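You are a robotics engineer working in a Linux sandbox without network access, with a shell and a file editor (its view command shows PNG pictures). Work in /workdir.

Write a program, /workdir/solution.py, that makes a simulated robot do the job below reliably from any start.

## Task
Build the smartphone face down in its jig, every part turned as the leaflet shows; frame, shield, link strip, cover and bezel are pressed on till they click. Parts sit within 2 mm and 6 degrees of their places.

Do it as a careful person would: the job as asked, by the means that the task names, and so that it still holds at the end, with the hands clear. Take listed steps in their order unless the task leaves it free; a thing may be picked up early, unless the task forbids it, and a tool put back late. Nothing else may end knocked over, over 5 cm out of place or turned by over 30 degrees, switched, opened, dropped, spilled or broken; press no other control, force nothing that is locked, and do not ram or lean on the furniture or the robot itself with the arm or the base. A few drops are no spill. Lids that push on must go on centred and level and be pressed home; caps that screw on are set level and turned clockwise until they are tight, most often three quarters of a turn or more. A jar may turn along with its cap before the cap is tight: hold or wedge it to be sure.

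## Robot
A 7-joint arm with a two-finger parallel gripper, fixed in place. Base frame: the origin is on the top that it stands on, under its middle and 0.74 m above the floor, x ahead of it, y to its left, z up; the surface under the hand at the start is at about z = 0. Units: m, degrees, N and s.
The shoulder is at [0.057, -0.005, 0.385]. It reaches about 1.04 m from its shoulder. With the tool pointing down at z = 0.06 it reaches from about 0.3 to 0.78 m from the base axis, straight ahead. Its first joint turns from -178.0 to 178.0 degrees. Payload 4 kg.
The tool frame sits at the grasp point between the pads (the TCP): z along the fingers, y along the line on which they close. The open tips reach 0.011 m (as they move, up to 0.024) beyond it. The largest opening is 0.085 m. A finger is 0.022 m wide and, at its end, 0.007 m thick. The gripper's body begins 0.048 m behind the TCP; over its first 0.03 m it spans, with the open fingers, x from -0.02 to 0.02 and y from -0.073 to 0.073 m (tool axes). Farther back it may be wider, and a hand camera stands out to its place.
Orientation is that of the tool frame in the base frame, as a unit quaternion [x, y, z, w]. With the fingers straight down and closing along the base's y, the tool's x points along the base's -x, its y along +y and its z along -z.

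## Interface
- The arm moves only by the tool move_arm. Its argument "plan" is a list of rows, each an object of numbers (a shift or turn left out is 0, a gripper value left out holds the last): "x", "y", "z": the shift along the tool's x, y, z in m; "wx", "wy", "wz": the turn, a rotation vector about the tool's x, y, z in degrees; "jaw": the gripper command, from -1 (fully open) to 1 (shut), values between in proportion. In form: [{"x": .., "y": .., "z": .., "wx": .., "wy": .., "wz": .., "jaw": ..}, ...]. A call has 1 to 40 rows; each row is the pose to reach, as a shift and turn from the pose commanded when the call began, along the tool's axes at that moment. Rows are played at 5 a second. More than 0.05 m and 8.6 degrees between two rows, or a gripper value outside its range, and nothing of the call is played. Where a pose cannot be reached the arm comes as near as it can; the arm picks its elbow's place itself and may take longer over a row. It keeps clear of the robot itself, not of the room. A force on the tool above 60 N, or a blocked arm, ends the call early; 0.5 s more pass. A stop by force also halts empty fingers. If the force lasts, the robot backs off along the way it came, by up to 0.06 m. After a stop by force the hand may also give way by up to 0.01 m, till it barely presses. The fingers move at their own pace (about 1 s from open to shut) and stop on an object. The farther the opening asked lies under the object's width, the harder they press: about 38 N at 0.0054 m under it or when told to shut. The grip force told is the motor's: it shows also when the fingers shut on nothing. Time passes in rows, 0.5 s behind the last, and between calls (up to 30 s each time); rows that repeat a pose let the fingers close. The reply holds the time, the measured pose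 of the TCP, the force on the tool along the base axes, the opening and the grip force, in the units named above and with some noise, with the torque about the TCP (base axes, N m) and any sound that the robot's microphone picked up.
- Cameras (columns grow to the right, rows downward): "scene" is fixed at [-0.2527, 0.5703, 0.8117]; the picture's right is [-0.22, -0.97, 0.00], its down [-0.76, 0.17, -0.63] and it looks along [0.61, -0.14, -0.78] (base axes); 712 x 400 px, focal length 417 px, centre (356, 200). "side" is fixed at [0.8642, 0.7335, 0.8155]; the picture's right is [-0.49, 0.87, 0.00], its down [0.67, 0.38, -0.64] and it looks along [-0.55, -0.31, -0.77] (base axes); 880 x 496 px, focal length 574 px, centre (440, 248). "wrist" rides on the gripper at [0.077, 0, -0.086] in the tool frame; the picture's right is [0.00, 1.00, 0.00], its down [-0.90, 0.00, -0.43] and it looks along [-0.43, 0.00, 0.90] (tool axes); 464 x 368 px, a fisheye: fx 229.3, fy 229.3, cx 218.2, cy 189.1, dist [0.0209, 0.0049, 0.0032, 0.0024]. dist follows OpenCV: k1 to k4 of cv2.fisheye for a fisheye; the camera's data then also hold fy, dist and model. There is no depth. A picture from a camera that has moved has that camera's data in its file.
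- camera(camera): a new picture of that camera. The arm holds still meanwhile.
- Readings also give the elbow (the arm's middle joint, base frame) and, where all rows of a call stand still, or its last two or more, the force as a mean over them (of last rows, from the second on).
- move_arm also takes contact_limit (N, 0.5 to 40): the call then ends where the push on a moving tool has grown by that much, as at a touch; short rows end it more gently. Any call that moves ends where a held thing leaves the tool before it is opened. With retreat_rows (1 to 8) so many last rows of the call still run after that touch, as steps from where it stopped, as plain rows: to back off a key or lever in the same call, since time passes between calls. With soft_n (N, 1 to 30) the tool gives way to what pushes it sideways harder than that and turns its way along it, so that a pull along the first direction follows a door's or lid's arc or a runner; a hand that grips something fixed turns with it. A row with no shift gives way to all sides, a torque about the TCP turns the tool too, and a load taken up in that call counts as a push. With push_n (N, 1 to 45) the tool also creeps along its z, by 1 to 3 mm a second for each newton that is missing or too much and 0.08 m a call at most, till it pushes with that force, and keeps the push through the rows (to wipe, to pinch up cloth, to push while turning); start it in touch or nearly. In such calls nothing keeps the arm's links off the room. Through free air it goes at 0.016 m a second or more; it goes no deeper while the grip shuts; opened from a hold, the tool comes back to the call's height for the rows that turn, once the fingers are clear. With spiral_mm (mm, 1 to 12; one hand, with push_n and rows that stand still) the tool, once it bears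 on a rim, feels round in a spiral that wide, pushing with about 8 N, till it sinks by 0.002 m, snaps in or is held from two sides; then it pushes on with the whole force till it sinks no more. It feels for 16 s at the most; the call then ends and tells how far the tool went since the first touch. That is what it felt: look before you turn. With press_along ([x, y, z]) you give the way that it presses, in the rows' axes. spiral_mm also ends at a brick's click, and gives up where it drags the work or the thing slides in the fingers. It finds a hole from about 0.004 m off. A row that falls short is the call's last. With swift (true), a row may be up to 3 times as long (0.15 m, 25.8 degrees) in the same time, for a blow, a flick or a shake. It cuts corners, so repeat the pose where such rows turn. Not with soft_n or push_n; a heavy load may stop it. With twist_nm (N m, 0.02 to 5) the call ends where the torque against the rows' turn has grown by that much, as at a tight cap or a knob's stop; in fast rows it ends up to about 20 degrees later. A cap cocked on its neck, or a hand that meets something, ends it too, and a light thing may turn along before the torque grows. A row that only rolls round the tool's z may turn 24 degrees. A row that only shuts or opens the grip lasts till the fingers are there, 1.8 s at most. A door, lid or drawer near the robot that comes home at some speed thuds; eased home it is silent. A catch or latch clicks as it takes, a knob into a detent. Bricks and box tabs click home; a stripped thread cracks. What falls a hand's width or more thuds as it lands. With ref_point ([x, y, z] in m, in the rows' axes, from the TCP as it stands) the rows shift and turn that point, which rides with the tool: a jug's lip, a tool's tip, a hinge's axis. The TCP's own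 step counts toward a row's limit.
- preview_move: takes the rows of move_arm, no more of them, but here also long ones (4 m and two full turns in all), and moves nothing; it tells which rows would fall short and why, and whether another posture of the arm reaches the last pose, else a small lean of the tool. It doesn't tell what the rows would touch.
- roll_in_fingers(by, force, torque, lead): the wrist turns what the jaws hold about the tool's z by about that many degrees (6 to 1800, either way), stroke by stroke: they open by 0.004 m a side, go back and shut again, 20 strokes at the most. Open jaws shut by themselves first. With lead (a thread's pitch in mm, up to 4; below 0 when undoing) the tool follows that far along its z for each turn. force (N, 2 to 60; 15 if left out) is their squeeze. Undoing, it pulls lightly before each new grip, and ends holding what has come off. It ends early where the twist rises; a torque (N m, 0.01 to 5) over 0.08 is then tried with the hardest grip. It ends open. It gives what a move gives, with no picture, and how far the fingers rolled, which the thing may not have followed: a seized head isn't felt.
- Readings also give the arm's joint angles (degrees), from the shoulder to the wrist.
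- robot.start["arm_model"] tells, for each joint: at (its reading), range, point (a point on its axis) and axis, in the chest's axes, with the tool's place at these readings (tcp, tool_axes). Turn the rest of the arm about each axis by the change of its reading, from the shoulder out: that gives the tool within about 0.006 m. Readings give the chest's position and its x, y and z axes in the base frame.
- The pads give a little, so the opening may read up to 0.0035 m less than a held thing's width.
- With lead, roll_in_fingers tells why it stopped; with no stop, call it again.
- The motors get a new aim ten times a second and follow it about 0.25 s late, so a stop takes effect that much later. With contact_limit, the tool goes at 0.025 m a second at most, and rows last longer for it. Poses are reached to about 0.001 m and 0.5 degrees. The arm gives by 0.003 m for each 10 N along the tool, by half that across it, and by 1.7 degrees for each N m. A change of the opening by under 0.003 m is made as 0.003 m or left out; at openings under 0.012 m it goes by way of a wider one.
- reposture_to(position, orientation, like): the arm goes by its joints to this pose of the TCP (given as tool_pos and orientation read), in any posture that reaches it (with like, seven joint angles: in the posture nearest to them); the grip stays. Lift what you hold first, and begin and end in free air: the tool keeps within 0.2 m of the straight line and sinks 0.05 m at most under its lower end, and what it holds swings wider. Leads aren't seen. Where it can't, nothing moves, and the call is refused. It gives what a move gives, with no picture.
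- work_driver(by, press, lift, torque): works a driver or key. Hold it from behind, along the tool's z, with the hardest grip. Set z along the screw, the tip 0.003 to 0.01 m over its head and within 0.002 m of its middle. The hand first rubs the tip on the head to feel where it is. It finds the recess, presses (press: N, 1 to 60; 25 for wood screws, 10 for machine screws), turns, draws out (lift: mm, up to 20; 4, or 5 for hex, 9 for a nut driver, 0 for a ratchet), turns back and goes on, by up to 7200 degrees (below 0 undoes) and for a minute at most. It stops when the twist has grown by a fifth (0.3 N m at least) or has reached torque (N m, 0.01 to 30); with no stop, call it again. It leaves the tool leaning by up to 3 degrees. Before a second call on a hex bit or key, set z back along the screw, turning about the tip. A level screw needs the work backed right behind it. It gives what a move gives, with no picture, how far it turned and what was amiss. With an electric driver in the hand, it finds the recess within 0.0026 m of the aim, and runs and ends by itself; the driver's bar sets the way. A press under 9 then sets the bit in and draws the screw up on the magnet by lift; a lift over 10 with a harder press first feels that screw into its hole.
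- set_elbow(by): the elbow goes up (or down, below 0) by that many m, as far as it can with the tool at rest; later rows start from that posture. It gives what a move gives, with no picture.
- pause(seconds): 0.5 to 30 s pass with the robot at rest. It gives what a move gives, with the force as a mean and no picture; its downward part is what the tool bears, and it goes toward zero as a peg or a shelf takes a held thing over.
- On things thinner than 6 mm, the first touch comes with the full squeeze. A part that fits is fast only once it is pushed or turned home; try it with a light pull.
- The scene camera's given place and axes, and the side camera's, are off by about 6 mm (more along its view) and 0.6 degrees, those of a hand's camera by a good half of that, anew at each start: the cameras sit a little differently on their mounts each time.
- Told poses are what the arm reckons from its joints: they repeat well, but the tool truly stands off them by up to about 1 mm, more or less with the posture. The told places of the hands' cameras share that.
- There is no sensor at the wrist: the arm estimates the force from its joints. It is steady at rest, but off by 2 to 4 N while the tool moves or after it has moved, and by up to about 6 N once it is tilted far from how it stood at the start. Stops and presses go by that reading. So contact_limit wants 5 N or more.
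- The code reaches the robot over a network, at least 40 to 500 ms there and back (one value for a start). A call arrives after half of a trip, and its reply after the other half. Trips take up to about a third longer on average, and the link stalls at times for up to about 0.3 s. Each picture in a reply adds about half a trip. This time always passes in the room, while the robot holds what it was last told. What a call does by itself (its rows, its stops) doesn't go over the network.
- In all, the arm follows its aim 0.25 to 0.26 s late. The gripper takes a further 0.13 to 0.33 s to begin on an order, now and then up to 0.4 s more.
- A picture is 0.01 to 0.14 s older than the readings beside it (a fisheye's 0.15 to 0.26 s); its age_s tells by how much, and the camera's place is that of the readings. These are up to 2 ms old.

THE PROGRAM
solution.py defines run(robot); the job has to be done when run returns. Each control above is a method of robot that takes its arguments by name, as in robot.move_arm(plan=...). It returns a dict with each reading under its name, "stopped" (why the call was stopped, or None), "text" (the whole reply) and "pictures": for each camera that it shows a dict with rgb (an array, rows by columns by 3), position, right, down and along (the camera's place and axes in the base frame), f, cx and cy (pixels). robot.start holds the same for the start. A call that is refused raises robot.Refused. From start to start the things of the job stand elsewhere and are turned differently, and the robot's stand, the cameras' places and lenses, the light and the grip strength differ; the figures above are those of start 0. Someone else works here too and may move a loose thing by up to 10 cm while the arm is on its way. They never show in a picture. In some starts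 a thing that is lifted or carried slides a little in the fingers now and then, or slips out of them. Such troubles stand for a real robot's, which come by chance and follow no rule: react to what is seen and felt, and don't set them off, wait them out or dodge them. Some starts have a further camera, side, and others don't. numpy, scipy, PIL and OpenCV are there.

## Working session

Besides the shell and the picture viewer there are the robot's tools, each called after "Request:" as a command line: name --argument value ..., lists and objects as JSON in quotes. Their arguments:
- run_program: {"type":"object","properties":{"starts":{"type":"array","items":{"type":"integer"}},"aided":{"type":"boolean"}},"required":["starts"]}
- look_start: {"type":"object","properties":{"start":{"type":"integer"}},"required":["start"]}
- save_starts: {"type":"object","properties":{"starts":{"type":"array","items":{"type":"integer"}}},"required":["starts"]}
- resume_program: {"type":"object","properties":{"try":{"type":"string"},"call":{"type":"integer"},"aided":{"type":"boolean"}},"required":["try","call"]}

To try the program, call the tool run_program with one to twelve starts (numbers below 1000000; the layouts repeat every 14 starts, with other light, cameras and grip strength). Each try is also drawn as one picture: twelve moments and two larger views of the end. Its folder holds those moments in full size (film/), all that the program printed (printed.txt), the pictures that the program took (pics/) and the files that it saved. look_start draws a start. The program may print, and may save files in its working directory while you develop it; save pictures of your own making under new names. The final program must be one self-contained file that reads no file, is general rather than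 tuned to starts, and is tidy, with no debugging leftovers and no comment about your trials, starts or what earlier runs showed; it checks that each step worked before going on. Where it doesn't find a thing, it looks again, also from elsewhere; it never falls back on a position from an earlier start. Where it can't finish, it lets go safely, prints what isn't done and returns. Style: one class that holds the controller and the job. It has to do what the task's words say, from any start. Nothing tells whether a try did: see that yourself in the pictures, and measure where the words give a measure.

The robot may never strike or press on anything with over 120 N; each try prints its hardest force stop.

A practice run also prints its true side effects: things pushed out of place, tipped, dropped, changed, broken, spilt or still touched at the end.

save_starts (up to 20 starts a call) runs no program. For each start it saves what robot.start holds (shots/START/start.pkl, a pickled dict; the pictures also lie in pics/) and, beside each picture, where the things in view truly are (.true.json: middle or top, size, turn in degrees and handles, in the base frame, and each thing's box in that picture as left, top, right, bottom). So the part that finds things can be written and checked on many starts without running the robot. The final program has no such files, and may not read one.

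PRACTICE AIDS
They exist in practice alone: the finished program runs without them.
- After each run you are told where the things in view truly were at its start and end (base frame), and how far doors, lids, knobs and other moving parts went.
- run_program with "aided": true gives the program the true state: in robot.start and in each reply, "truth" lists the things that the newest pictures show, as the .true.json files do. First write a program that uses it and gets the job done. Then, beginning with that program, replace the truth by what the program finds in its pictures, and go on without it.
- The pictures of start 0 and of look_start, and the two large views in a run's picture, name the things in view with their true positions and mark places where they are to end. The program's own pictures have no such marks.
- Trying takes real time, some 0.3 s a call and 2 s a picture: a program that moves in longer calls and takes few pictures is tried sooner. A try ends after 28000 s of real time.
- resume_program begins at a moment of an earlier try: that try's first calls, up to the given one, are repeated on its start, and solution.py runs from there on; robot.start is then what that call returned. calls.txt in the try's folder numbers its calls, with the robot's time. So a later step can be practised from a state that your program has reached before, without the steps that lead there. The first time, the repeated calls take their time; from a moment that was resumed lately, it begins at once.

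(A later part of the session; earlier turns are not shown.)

View /workdir/runs/015_start6/film.png

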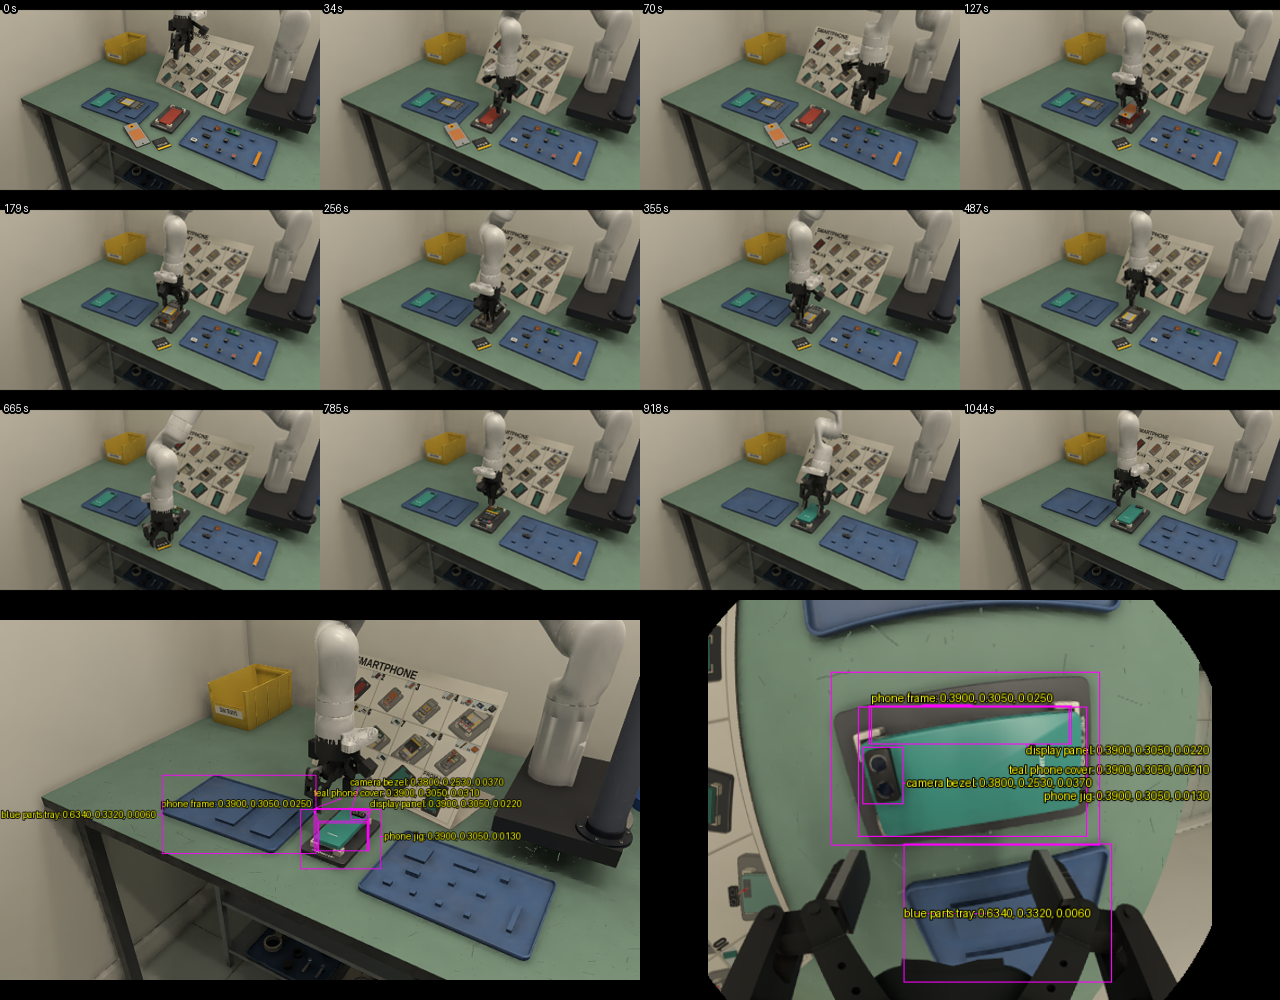

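```bash
cd /workdir; ls; wc -l src/*; cat src/00_head.py src/10_init.py src/20_vision.py
```

```text
ba.py
body.py
cal0.npy
cal0.py
cal1.npy
cal1.py
dev.py
e_g1.py
e_g2.py
e_g3.py
e_id.py
e_job.py
e_survey.py
lg.sh
lib0.py
lib1.py
meas.py
mk.py
off.py
off2.py
pics
runs
sh.py
shots
solution.py
src
start0
t1.py
t2.py
t3.py
t4.py
t5.py
tmp
truth.py
viz.py
   97 src/00_head.py
   35 src/10_init.py
  324 src/20_vision.py
  185 src/30_arm.py
  199 src/40_find.py
   60 src/50_plan.py
  145 src/60_job.py
    4 src/90_run.py
 1049 total
"""Builds the smartphone in its jig, in the order and the turn that the leaflet shows."""
import contextlib
import itertools

import cv2
import numpy as np
from scipy.spatial.transform import Rotation

MM = 1e-3
DEG = np.pi / 180

# Typical look of each surface, and how far its hue may stray.
COLOURS = {
    'table': ((130, 157, 138), .06), 'tray': ((86, 108, 148), .11), 'dark': ((60, 61, 61), .09),
    'grey': ((175, 177, 178), .06), 'white': ((225, 222, 212), .06), 'red': ((190, 75, 63), .2),
    'orange': ((215, 145, 85), .15), 'yellow': ((222, 192, 62), .18), 'gold': ((215, 185, 85), .2),
    'copper': ((200, 120, 65), .19), 'teal': ((68, 142, 128), .13), 'green': ((62, 120, 82), .14),
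    'blue': ((48, 88, 145), .15), 'slate': ((85, 85, 85), .07),
}

# The stands that are moulded into the small tray, by the part that each is made for: (x, y, width, length) in mm.
STANDS = {
    'battery': (-95, 48, 43, 46), 'main board': (-5, 62, 43, 21), 'shield': (68, 62, 15, 16),
    'bezel': (-80, -14, 25, 12), 'loudspeaker': (-10, 0, 12, 12), 'charging board': (44, 0, 16, 12),
    'link strip': (108, -28, 10, 60), 'earpiece': (-108, -62, 17, 12), 'gold camera': (-58, -62, 10, 12),
    'silver camera': (-10, -62, 12, 12), 'motor': (40, -62, 10, 12),
}

# Each thing is a stack of plates: (x, y, width, length, bottom, top, colour), in mm from the middle of
# its underside, with y toward the top end of the phone. A length of 0 makes the plate a disc.
MODELS = {
    'jig': [(0, 0, 100, 166, 0, 13.3, 'slate'), (0, 0, 48, 112, 13.3, 20, 'red')]
    + [(a * 32.4, b * 57, 3.6, 20, 13.3, 26, 'white') for a in (-1, 1) for b in (-1, 1)]
    + [(a * 24.2, b * 65.3, 13, 3.4, 13.3, 26, 'white') for a in (-1, 1) for b in (-1, 1)],
    'display': [(0, 0, 60, 126, 0, 3, 'dark'), (0, 0, 55.3, 121.3, 3, 3, 'grey'), (0, 2.8, 46.5, 54.8, 3, 3, 'orange'),
                (0, -46.9, 22.2, 20.3, 3, 3, 'orange'), (0, -45, 9, 7.2, 3, 3, 'dark'), (0, 54.2, 5.8, 0, 3, 3, 'dark')],
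    'frame': [(0, 0, 60, 126, 0, 2, 'grey')]
    + [(a * 17.7, -14.35, 8.8, 46.2, 2, 2, 'yellow') for a in (-1, 1)]
    + [(a * 27.55, 0, 1.6, 123.4, 2, 4.5, 'dark') for a in (-1, 1)]
    + [(0, y, 53.5, 1.6, 2, 4.5, 'dark') for y in (-60.9, -43.3, 14.6, 43.7, 60.9)]
    + [(x, y, 1.6, 16, 2, 4.5, 'dark') for x, y in ((-10.35, -52.1), (12.4, -52.1), (-4.45, 52.3), (10.6, 52.3))],
    'motor': [(0, 0, 12.7, 14.8, 0, 5.8, 'grey'), (0, 0, 8.8, 0, 5.8, 5.8, 'red')],
    'charging board': [(0, 0, 20.1, 14.8, 0, 3, 'blue'), (-1.1, -4, 8.7, 6.8, 3, 4.7, 'grey'),
                       (0, 4.2, 10.1, 4, 3, 4.5, 'dark'), (0, 4.2, 8, 1.4, 4.5, 4.5, 'gold')],
    'loudspeaker': [(0, 0, 14.8, 14.8, 0, 5.7, 'dark'), (0, 0, 10.7, 11.3, 5.7, 5.7, 'grey'),
                    (0, 0, 7.6, 8.3, 5.7, 5.7, 'dark')],
    'silver camera': [(0, 0, 14.5, 14.6, 0, 5.4, 'grey'), (0, 0, 11, 0, 5.4, 7.2, 'dark')],
    'gold camera': [(0, 0, 12.6, 14.6, 0, 5.2, 'gold'), (0, 0, 8.2, 0, 5.2, 7, 'dark')],
    'earpiece': [(0, 0, 20.7, 14.7, 0, 6, 'white'), (0, 0, 14.5, 4.8, 6, 6, 'dark')],
    'main board': [(0, 0, 52.3, 26.2, 0, 3.5, 'green'), (-15.6, 0, 15.6, 16.6, 3.5, 5.6, 'dark'),
                   (3, 4.5, 8, 9.2, 3.5, 4.2, 'dark'), (17, -3, 13.8, 13.8, 3.5, 4.4, 'grey'),
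                   (1, -8.5, 10.1, 4, 3.5, 4.5, 'dark'), (1, -8.5, 8, 1.4, 4.5, 4.5, 'gold')],
    'battery': [(0, 0, 52.1, 54.7, 0, 5, 'dark'), (0, 23, 51.8, 8.7, 5, 5, 'yellow')],
    'shield': [(0, 0, 18.5, 19.5, 0, 2.8, 'copper')],
    'link strip': [(0, 0, 10, 62.6, .8, 1.5, 'orange')] + [(0, b * 34.1, 11.8, 5.8, 0, 2.2, 'grey') for b in (-1, 1)],
    'cover': [(0, 0, 60, 126, 0, 9, 'teal'), (10.6, 52.3, 27, 11, 9, 11, 'dark')],
    'bezel': [(0, 0, 30.1, 14.1, 0, 4.2, 'dark')] + [(a * 7.5, 0, 10.3, 0, 4.2, 4.2, 'grey') for a in (-1, 1)]
    + [(a * 7.5, 0, 8.2, 0, 4.2, 4.2, 'dark') for a in (-1, 1)],
    'small tray': [(0, 0, 300, 210, 0, 4, 'tray')] + [(*stand, 4, 11, 'tray') for stand in STANDS.values()]
    + [(a * 147.5, 0, 5, 210, 0, 11, 'tray') for a in (-1, 1)] + [(0, b * 102.5, 300, 5, 0, 11, 'tray') for b in (-1, 1)],
    'large tray': [(0, 0, 300, 190, 0, 4, 'tray'), (0, 0, 50, 116, 4, 11, 'tray'), (92, 0, 50, 116, 4, 11, 'tray')]
    + [(a * 147.5, 0, 5, 190, 0, 11, 'tray') for a in (-1, 1)] + [(0, b * 92.5, 300, 5, 0, 11, 'tray') for b in (-1, 1)],
}

# The steps of the leaflet: each part, what it sits on, and where on that (mm). All are turned as the jig is.
STEPS = {
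    'display': ('jig', (0, 0, 20)),
    'frame': ('display', (0, 0, 3)),
    'motor': ('frame', (20, -52.1, 2)),
    'charging board': ('frame', (1, -52.1, 2)),
    'loudspeaker': ('frame', (-18.95, -52.1, 2)),
    'silver camera': ('frame', (19.05, 52.3, 2)),
    'gold camera': ('frame', (3.05, 52.3, 2)),
    'earpiece': ('frame', (-16, 52.3, 2)),
    'main board': ('frame', (0, 29.15, 2)),
    'battery': ('frame', (0, -14.3, 2)),
    'shield': ('main board', (-15.6, 0, 3.5)),
    'link strip': ('frame', (1, -13.65, 6.5)),
    'cover': ('frame', (0, 0, 2)),
    'bezel': ('cover', (10.6, 52.3, 9)),
}
# In how many turns a thing looks the same.
SYMMETRY = {'loudspeaker': 4, 'silver camera': 4, 'motor': 2, 'gold camera': 2, 'earpiece': 2, 'shield': 2,
            'link strip': 2, 'bezel': 2, 'small tray': 2, 'large tray': 2}
# How high a part's sides are, where that is more than its lowest plate (mm).
FLANKS = {'charging board': 4.6, 'link strip': 2}
CLICKING = ('frame', 'shield', 'link strip', 'cover', 'bezel')

FACE_DOWN = np.diag([-1.0, 1.0, -1.0, 1.0])
CAMERA = np.array([.077, 0, -.086])
SIGHT = np.array([-np.sin(17 * DEG), 0, np.cos(17 * DEG)])
PAD = np.array([0, 0, .02])
CRUISE = .048
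PLAY = .008
RELEASE = .004
BLUNT = .0023
LEAFLET = np.array([.21, .1485, .002])


class Trouble(Exception):
    """A step went wrong in a way that a new attempt may mend."""


class OutOfReach(Trouble):
    """The arm cannot get to a pose."""


class PhoneBuilder:
    """The controller of the arm and the job that it does."""

    def __init__(self, robot):
        self.robot = robot
        self.models = {name: self.build_model(plates) for name, plates in MODELS.items()}
        self.poses = {}
        self.done = []
        self.overview = []
        self.table = 0.0
        self.snaps = 0
        self.cameras = [name for name in robot.start['pictures'] if name != 'wrist']
        self.held = self.grip = self.leaflet = None
        self.mount = np.eye(4)
        self.balance = np.ones(3, np.float32)
        chain, chest = robot.start['arm_model'], np.array(robot.start['chest position'])
        axes = np.array(chain['axis'])
        self.chain = list(zip(np.array(chain['point']) + chest, axes / np.linalg.norm(axes, axis=1)[:, None],
                              np.radians(chain['at'])))
        self.limits = np.radians(chain['range'])
        self.chain_end = self.pose(chain['tcp'] + chest, Rotation.from_matrix(np.transpose(chain['tool_axes'])).as_rotvec())
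        self.shoulder = np.append(self.chain[0][0][:2], chest[2])
        self.note(robot.start)
        self.aim = self.tool

    # ------------------------------------------------------------------ geometry

    @staticmethod
    def pose(position=(0, 0, 0), turn=(0, 0, 0)):
        """A 4 x 4 pose from a position and a rotation vector."""
        matrix = np.eye(4)
        matrix[:3, :3] = cv2.Rodrigues(np.array(turn, float))[0]
        matrix[:3, 3] = position
        return matrix

    @staticmethod
    def apply(pose, points):
        return points @ pose[:3, :3].T + pose[:3, 3]

    @staticmethod
    def turn_of(pose):
        return Rotation.from_matrix(pose[:3, :3]).as_rotvec()

    @staticmethod
    def yaw_of(pose):
        return np.arctan2(pose[1, 0] - pose[0, 1], pose[0, 0] + pose[1, 1])

    @staticmethod
    def tilt_of(pose):
        return np.arccos(min(1, abs(pose[2, 2])))

    def level(self, pose):
        return self.pose(pose[:3, 3], (0, 0, self.yaw_of(pose)))

    def shifted(self, pose, shift):
        return self.pose(shift) @ pose

    def gap(self, first, second):
        """The shift and the turn that lead from the first pose to the second, along the axes of the first."""
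        between = np.linalg.inv(first) @ second
        return between[:3, 3], self.turn_of(between)

    # ------------------------------------------------------------------ models

    def build_model(self, plates):
        """Turns a stack of plates into boxes, and into sample points on the edges that show from above."""
        shape = np.array([plate[:6] for plate in plates], float) * MM
        disc = shape[:, 3] == 0
        shape[disc, 3] = shape[disc, 2]
        half = shape[:, 2:4] / 2
        solid = shape[:, 5] > shape[:, 4]
        model = dict(shape=shape, disc=disc, colours=[plate[6] for plate in plates],
                     size=np.append(2 * (abs(shape[:, :2]) + half).max(0), shape[:, 5].max()),
                     middles=np.c_[shape[:, :2], shape[:, 4:6].mean(1)][solid],
                     halves=np.c_[half * np.where(disc, .8, 1)[:, None], (shape[:, 5] - shape[:, 4]) / 2][solid])
        spacing = np.clip(model['size'][:2].mean() / 40, .7 * MM, 4 * MM)
        points, normals, owners = [], [], []
        for index, middle in enumerate(shape[:, :2]):
            if disc[index]:
                angles = np.linspace(0, 2 * np.pi, int(2 * np.pi * half[index, 0] / spacing) + 4, endpoint=False)
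                outward = np.c_[np.cos(angles), np.sin(angles)]
                rim = outward * half[index]
            else:
                rim, outward = [], []
                for normal in np.array([(1, 0), (-1, 0), (0, 1), (0, -1)]):
                    side = abs(normal[::-1]) * half[index]
                    run = .88 * side.sum() - .5 * MM
                    for share in np.linspace(-1, 1, int(2 * run / spacing) + 1) if run > spacing / 2 else ():
                        rim.append(normal * half[index] + abs(normal[::-1]) * run * share)
                        outward.append(normal)
            points += list(middle + np.array(rim))
            normals += list(outward)
            owners += [index] * len(rim)
        points, normals, owners = np.array(points), np.array(normals, float), np.array(owners)
        inner = self.top_plate(model, points - .25 * MM * normals)
        outer = self.top_plate(model, points + .25 * MM * normals)
        names = np.array(model['colours'] + [''])
        keep = (inner == owners) & (names[inner] != names[outer]) & ((outer < 0) | (shape[outer, 5] <= shape[inner, 5]))
        inner, outer = inner[keep], outer[keep]
        rgb = np.array([COLOURS[name][0] for name in model['colours']], float)
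        step = (rgb[outer] - rgb[inner]) * (outer >= 0)[:, None]
        model.update(points=np.c_[points[keep], shape[inner, 5]], normals=np.c_[normals[keep], np.zeros(keep.sum())],
                     feet=np.where(outer < 0, shape[inner, 4], shape[outer, 5]), inner=names[inner], outline=outer < 0,
                     step=step / np.maximum(np.linalg.norm(step, axis=1), 1)[:, None])
        return model

    @staticmethod
    def top_plate(model, points):
        """For each point of the plan view, the index of the plate that shows there, or -1."""
        found = np.full(points.shape[:-1], -1)
        for index in np.argsort(model['shape'][:, 5], kind='stable'):
            offset = abs(points - model['shape'][index, :2]) / (model['shape'][index, 2:4] / 2)
            found[(np.linalg.norm(offset, axis=-1) if model['disc'][index] else offset.max(-1)) <= 1] = index
        return found

    def boxes_of(self, name, pose):
        return pose, self.models[name]['middles'], self.models[name]['halves']

    @staticmethod
    def tip_reach(width):
        """How far the finger tips stand beyond the grasp point at an opening."""
        return np.sqrt((57.5 * MM) ** 2 - (width / 2 - 5.5 * MM) ** 2) - 33.2 * MM

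    def hand_boxes(self, tool, width):
        """The fingers, their links and the gripper's body."""
        tip, inner = self.tip_reach(width), width / 2
        middles = [(0, 0, -.098)]
        halves = [(.038, .04, .05)]
        for side in (-1, 1):
            middles += [(0, side * (inner + .0035), tip - .019), (0, side * (inner + .011), tip - .036),
                        (0, side * (inner + .03) / 2 + side * .008, tip - .068)]
            halves += [(.011, .0035, .019), (.012, .011, .014), (.02, (inner + .04) / 2, .024)]
        return tool, np.array(middles), np.array(halves)

    def hidden(self, points, eye, bodies, margin=0.0):
        """Which of the points lie behind one of the bodies (pose, box middles, box half sizes), seen from the eye."""
        result = np.zeros(len(points), bool)
        for pose, middles, halves in bodies:
            back = np.linalg.inv(pose)
            start = self.apply(back, points)
            ray = self.apply(back, eye) - start
            ray[abs(ray) < 1e-9] = 1e-9
            grown = halves + (margin, margin, 0)
            low = (middles - grown - start[:, None]) / ray[:, None]
            high = (middles + grown - start[:, None]) / ray[:, None]
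            enter, leave = np.minimum(low, high).max(2), np.maximum(low, high).min(2)
            result |= (leave > np.maximum(enter, 0) + .002).any(1)
        return result

    # ------------------------------------------------------------------ pictures

    def view_of(self, picture, hand=None):
        view = dict(picture, image=picture['rgb'] * (self.balance if hand else np.float32(1)), hand=hand, mounted=np.eye(4))
        view['mounted'][:3] = np.c_[picture['right'], picture['down'], picture['along'], picture['position']]
        return view

    def eye_of(self, view):
        return view['mounted'] @ self.mount if view['hand'] else view['mounted']

    def project(self, view, points):
        """The pixels of points in the base frame, and whether they are in the picture."""
        eye = self.eye_of(view)
        local = (points - eye[:3, 3]) @ eye[:3, :3]
        radius = np.hypot(local[..., 0], local[..., 1]) + 1e-12
        angle = np.arctan2(radius, local[..., 2])
        if view.get('model') == 'fisheye':
            scale = angle * np.polyval(np.append(view['dist'][::-1], 1), angle ** 2) / radius
        else:
            scale = 1 / np.maximum(local[..., 2], 1e-3)
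        pixels = local[..., :2] * scale[..., None] * (view['f'], view.get('fy', view['f'])) + (view['cx'], view['cy'])
        rows, columns = view['image'].shape[:2]
        inside = (pixels > 3).all(-1) & (pixels < (columns - 4, rows - 4)).all(-1) & (angle < 57 * DEG)
        return pixels, inside

    @staticmethod
    def sample(view, pixels):
        flat = pixels.reshape(len(pixels), -1, 2).astype(np.float32)
        values = cv2.remap(view['image'], flat, None, cv2.INTER_CUBIC, borderMode=cv2.BORDER_REPLICATE)
        return values.reshape(pixels.shape[:-1] + (3,))

    @staticmethod
    def hue_of(rgb):
        red, green, blue = np.moveaxis(np.asarray(rgb, np.float32), -1, 0)
        mean = (red + green + blue) / 3 + 12
        return np.stack([(red - green) / mean, ((red + green) / 2 - blue) / mean], -1) * .7

    def likeness(self, rgb, colour):
        """How well pixels match a colour, from 0 to 1. Bright metal loses its hue in a highlight."""
        typical, spread = COLOURS[colour]
        match = 1 / (1 + (((self.hue_of(rgb) - self.hue_of(typical)) / spread) ** 2).sum(-1) ** 2 / 2)
        light = rgb.mean(-1)
        if colour == 'dark':
            return match * np.clip((135 - light) / 55, 0, 1)
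        if colour == 'slate':
            return match * np.clip((185 - light) / 50, 0, 1)
        if colour in ('grey', 'white'):
            return match * np.clip((light - 60) / 55, 0, 1)
        if colour in ('gold', 'copper'):
            return np.maximum(match, np.clip((light - 190) / 40, 0, 1) * np.clip((rgb[..., 0] - rgb[..., 2]) / 30, 0, 1))
        return match

    # ------------------------------------------------------------------ fitting a model to pictures

    def match_edges(self, name, pose, view, reach, bodies):
        """Looks for each visible edge point of a model within reach pixels of where the pose puts it.

        Returns the points, how the edge's pixel offset grows as they move, the offsets found and their weights.
        """
        model, eye = self.models[name], self.eye_of(view)[:3, 3]
        normals = model['normals'] @ pose[:3, :3].T
        tops = self.apply(pose, model['points'])
        feet = self.apply(pose, np.c_[model['points'][:, :2], model['feet']])
        facing = ((eye - tops) * normals).sum(1) > 0
        black = np.isin(model['inner'], ('dark', 'slate', 'tray'))
        points = np.where((facing & black)[:, None], feet, tops)
        pixels, inside = self.project(view, points)
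        slope = np.stack([self.project(view, points + axis)[0] - pixels for axis in np.eye(3) * 1e-5], -1) / 1e-5
        along = np.einsum('nij,nj->ni', slope, np.cross(pose[:3, 2], normals))
        along /= np.linalg.norm(along, axis=1)[:, None]
        across = along[:, ::-1] * (-1, 1)
        gradient = np.einsum('ni,nij->nj', across, slope)
        flank = abs((gradient * (tops - feet)).sum(1)) * (facing & ~black)
        trust = np.where(flank > 3.5, .25, np.exp(-(flank / .8) ** 2))
        seen = inside & (trust > .1) & ~self.hidden(points + normals * .1 * MM, eye, [self.boxes_of(name, pose)])
        seen[seen] = ~self.hidden(points[seen], eye, bodies, .6 * MM)
        if view['hand']:
            seen[seen] = ~self.hidden(points[seen], eye, [view['hand']], -.6 * MM if name == self.held else 2 * MM)
        if not seen.any():
            return np.zeros((0, 3)), np.zeros((0, 3)), np.zeros(0), np.zeros(0), np.zeros(0)
        offsets = np.arange(-reach - 2, reach + 2.01, .25)
        lines = pixels[seen, None] + across[seen, None] * offsets[:, None]
        profile = sum(self.sample(view, lines + along[seen, None] * side) for side in (-1, 0, 1)) / 3
        change = profile[:, 12:-4] - profile[:, 4:-12]
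        strength = np.where(model['outline'][seen, None], np.linalg.norm(change, axis=2),
                            np.einsum('nsc,nc->ns', change, model['step'][seen]))
        belongs = np.zeros(strength.shape)
        for colour in set(model['inner'][seen]):
            rows = model['inner'][seen] == colour
            within, beyond = self.likeness(profile[rows, 2:-14], colour), self.likeness(profile[rows, 14:-2], colour)
            belongs[rows] = .25 + .75 * np.clip(within * (1.4 - beyond), 0, 1)
        offsets = offsets[8:-8]
        peak = np.zeros(strength.shape, bool)
        peak[:, 1:-1] = (strength[:, 1:-1] >= strength[:, :-2]) & (strength[:, 1:-1] > strength[:, 2:])
        merit = peak * np.sqrt(np.maximum(strength, 0)) * belongs * np.exp(-.5 * (offsets / reach) ** 2)
        rows, best = np.arange(len(merit)), np.clip(merit.argmax(1), 1, len(offsets) - 2)
        before, at, after = (strength[rows, best + k] for k in (-1, 0, 1))
        found = offsets[best] + .125 * np.clip((after - before) / np.maximum(2 * at - before - after, 1e-6), -1, 1)
        clear = peak[rows, best] * np.clip((at - 6) / 22, 0, 1) * np.sqrt(belongs[rows, best])
        return points[seen], gradient[seen], found, clear * trust[seen], trust[seen]

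    def fit(self, name, pose, views, spread, reaches=(6, 4, 3, 2, 2), bodies=(), calibrate=False):
        """Moves a pose till the model's edges lie on those in the views; with calibrate, the hand camera too.

        spread tells how far it may be off: along its x, y and z in mm, then about them in degrees.
        Returns the pose and the share of the visible edges that agree with it.
        """
        prior = 1 / (np.array(spread) * np.repeat((MM, DEG), 3)) ** 2
        if calibrate:
            prior = np.r_[prior, [(5 * MM) ** -2] * 3, [(.5 * DEG) ** -2] * 3]
        centre = self.pose((0, 0, self.models[name]['points'][:, 2].mean()))
        first = now = pose @ centre
        share = 0.0
        for reach in reaches:
            terms = []
            for view in views:
                points, gradient, *rest = self.match_edges(name, now @ np.linalg.inv(centre), view, reach, bodies)
                moves = [np.c_[gradient @ frame[:3, :3], np.cross(points - frame[:3, 3], gradient) @ frame[:3, :3]]
                         for frame in (now, self.eye_of(view))]
                terms.append((np.c_[moves[0], -moves[1]][:, :len(prior)], *rest))
            jacobian, found, weight, trust = map(np.concatenate, zip(*terms))
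            if trust.sum() < 12:
                return pose, 0.0
            strayed = np.concatenate(self.gap(first, now) + self.gap(np.eye(4), self.mount))[:len(prior)]
            step = np.zeros(len(prior))
            for scale in np.array([.5, .35, .25, .25]) * reach:
                weighted = jacobian.T * (weight / (1 + ((found - jacobian @ step) / scale) ** 2))
                step = np.linalg.solve(weighted @ jacobian + np.diag(prior), weighted @ found - prior * strayed)
            now = now @ self.pose(step[:3], step[3:6])
            if calibrate:
                self.mount = self.mount @ self.pose(step[6:9], step[9:])
            share = (weight * (abs(found - jacobian @ step) < .8)).sum() / trust.sum()
        return now @ np.linalg.inv(centre), share

    def colour_score(self, name, pose, views, bodies=()):
        """How well the colours on a thing's top agree with the views, from 0 to 1."""
        model = self.models[name]
        grid = np.stack(np.meshgrid(*[np.linspace(-.46, .46, 31) * side for side in model['size'][:2]]), -1).reshape(-1, 2)
        plates = self.top_plate(model, grid)
        points = self.apply(pose, np.c_[grid, model['shape'][plates, 5] + .1 * MM])[plates >= 0]
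        colours = np.array(model['colours'])[plates[plates >= 0]]
        matches = {colour: [] for colour in set(colours)}
        for view in views:
            pixels, seen = self.project(view, points)
            seen &= ~self.hidden(points, self.eye_of(view)[:3, 3], list(bodies) + ([view['hand']] if view['hand'] else []))
            rgb = self.sample(view, pixels[None])[0]
            for colour in matches:
                matches[colour] += list(self.likeness(rgb[seen & (colours == colour)], colour))
        means = [(np.mean(values), np.sqrt(len(values))) for values in matches.values() if values]
        if not means:
            return 0.0
        means, weights = np.array(means).T
        return float(np.exp(np.average(np.log(means + .02), weights=weights)))

    def plan_view(self, view, centre, radius, height, cell):
        """The picture as seen straight from above on a level plane, and where it shows that plane."""
        steps = np.arange(-radius, radius, cell)
        points = np.stack(np.broadcast_arrays(centre[0] + steps[None], centre[1] + steps[:, None], height), -1)
        pixels, seen = self.project(view, points)
        if view['hand']:
            coarse = points[::4, ::4]
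            blocked = self.hidden(coarse.reshape(-1, 3), self.eye_of(view)[:3, 3], [view['hand']], 2 * MM)
            seen &= ~np.kron(blocked.reshape(coarse.shape[:2]), np.ones((4, 4), bool))[:len(steps), :len(steps)]
        return self.sample(view, pixels), seen, points

    def candidates(self, name, view, centre, radius, height, count=3):
        """The likeliest level poses of a thing with its top near a height, by its pattern of colours: (score, pose)."""
        model = self.models[name]
        size = model['size']
        cell = max(.9 * MM, size[:2].mean() / 45)
        span = np.hypot(*size[:2]) / 2 + 4 * cell
        rgb, seen, points = self.plan_view(view, centre, radius + span, height, cell)
        colours = sorted(set(model['colours']))
        maps = {colour: np.where(seen, self.likeness(rgb, colour), .25).astype(np.float32) for colour in colours}
        reach = int(span / cell)
        grid = np.stack(np.meshgrid(*[np.arange(-reach, reach + 1) * cell] * 2), -1)
        best = yaws = 0
        for yaw in np.arange(0, 360, 8 if size[:2].max() > .04 else 15) * DEG:
            local = grid @ self.pose(turn=(0, 0, yaw))[:2, :2]
            plates = self.top_plate(model, local)
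            beyond = (abs(local) - size[:2] / 2).max(-1)
            ring = (beyond > cell) & (beyond < 4 * cell)
            total = weights = 0
            for colour in colours:
                own = np.append(np.array(model['colours']) == colour, False)[plates]
                other = (ring | (plates >= 0)) & ~own
                if own.any():
                    kernel = (own / own.sum() - .7 * other / other.sum()).astype(np.float32)
                    weight = own.sum() ** .25
                    total = total + weight * np.log(np.maximum(cv2.matchTemplate(maps[colour], kernel, cv2.TM_CCORR), 0) + .05)
                    weights += weight
            score = np.exp(total / weights)
            yaws, best = np.where(score > best, yaw, yaws), np.maximum(score, best)
        found = []
        for _ in range(count):
            row, column = np.unravel_index(best.argmax(), best.shape)
            place = points[row + reach, column + reach] - (0, 0, model['points'][:, 2].mean())
            found.append((float(best[row, column]), self.pose(place, (0, 0, yaws[row, column]))))
            cv2.circle(best, (int(column), int(row)), int(size[:2].min() / cell * .6) + 1, 0, -1)
        return found
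```

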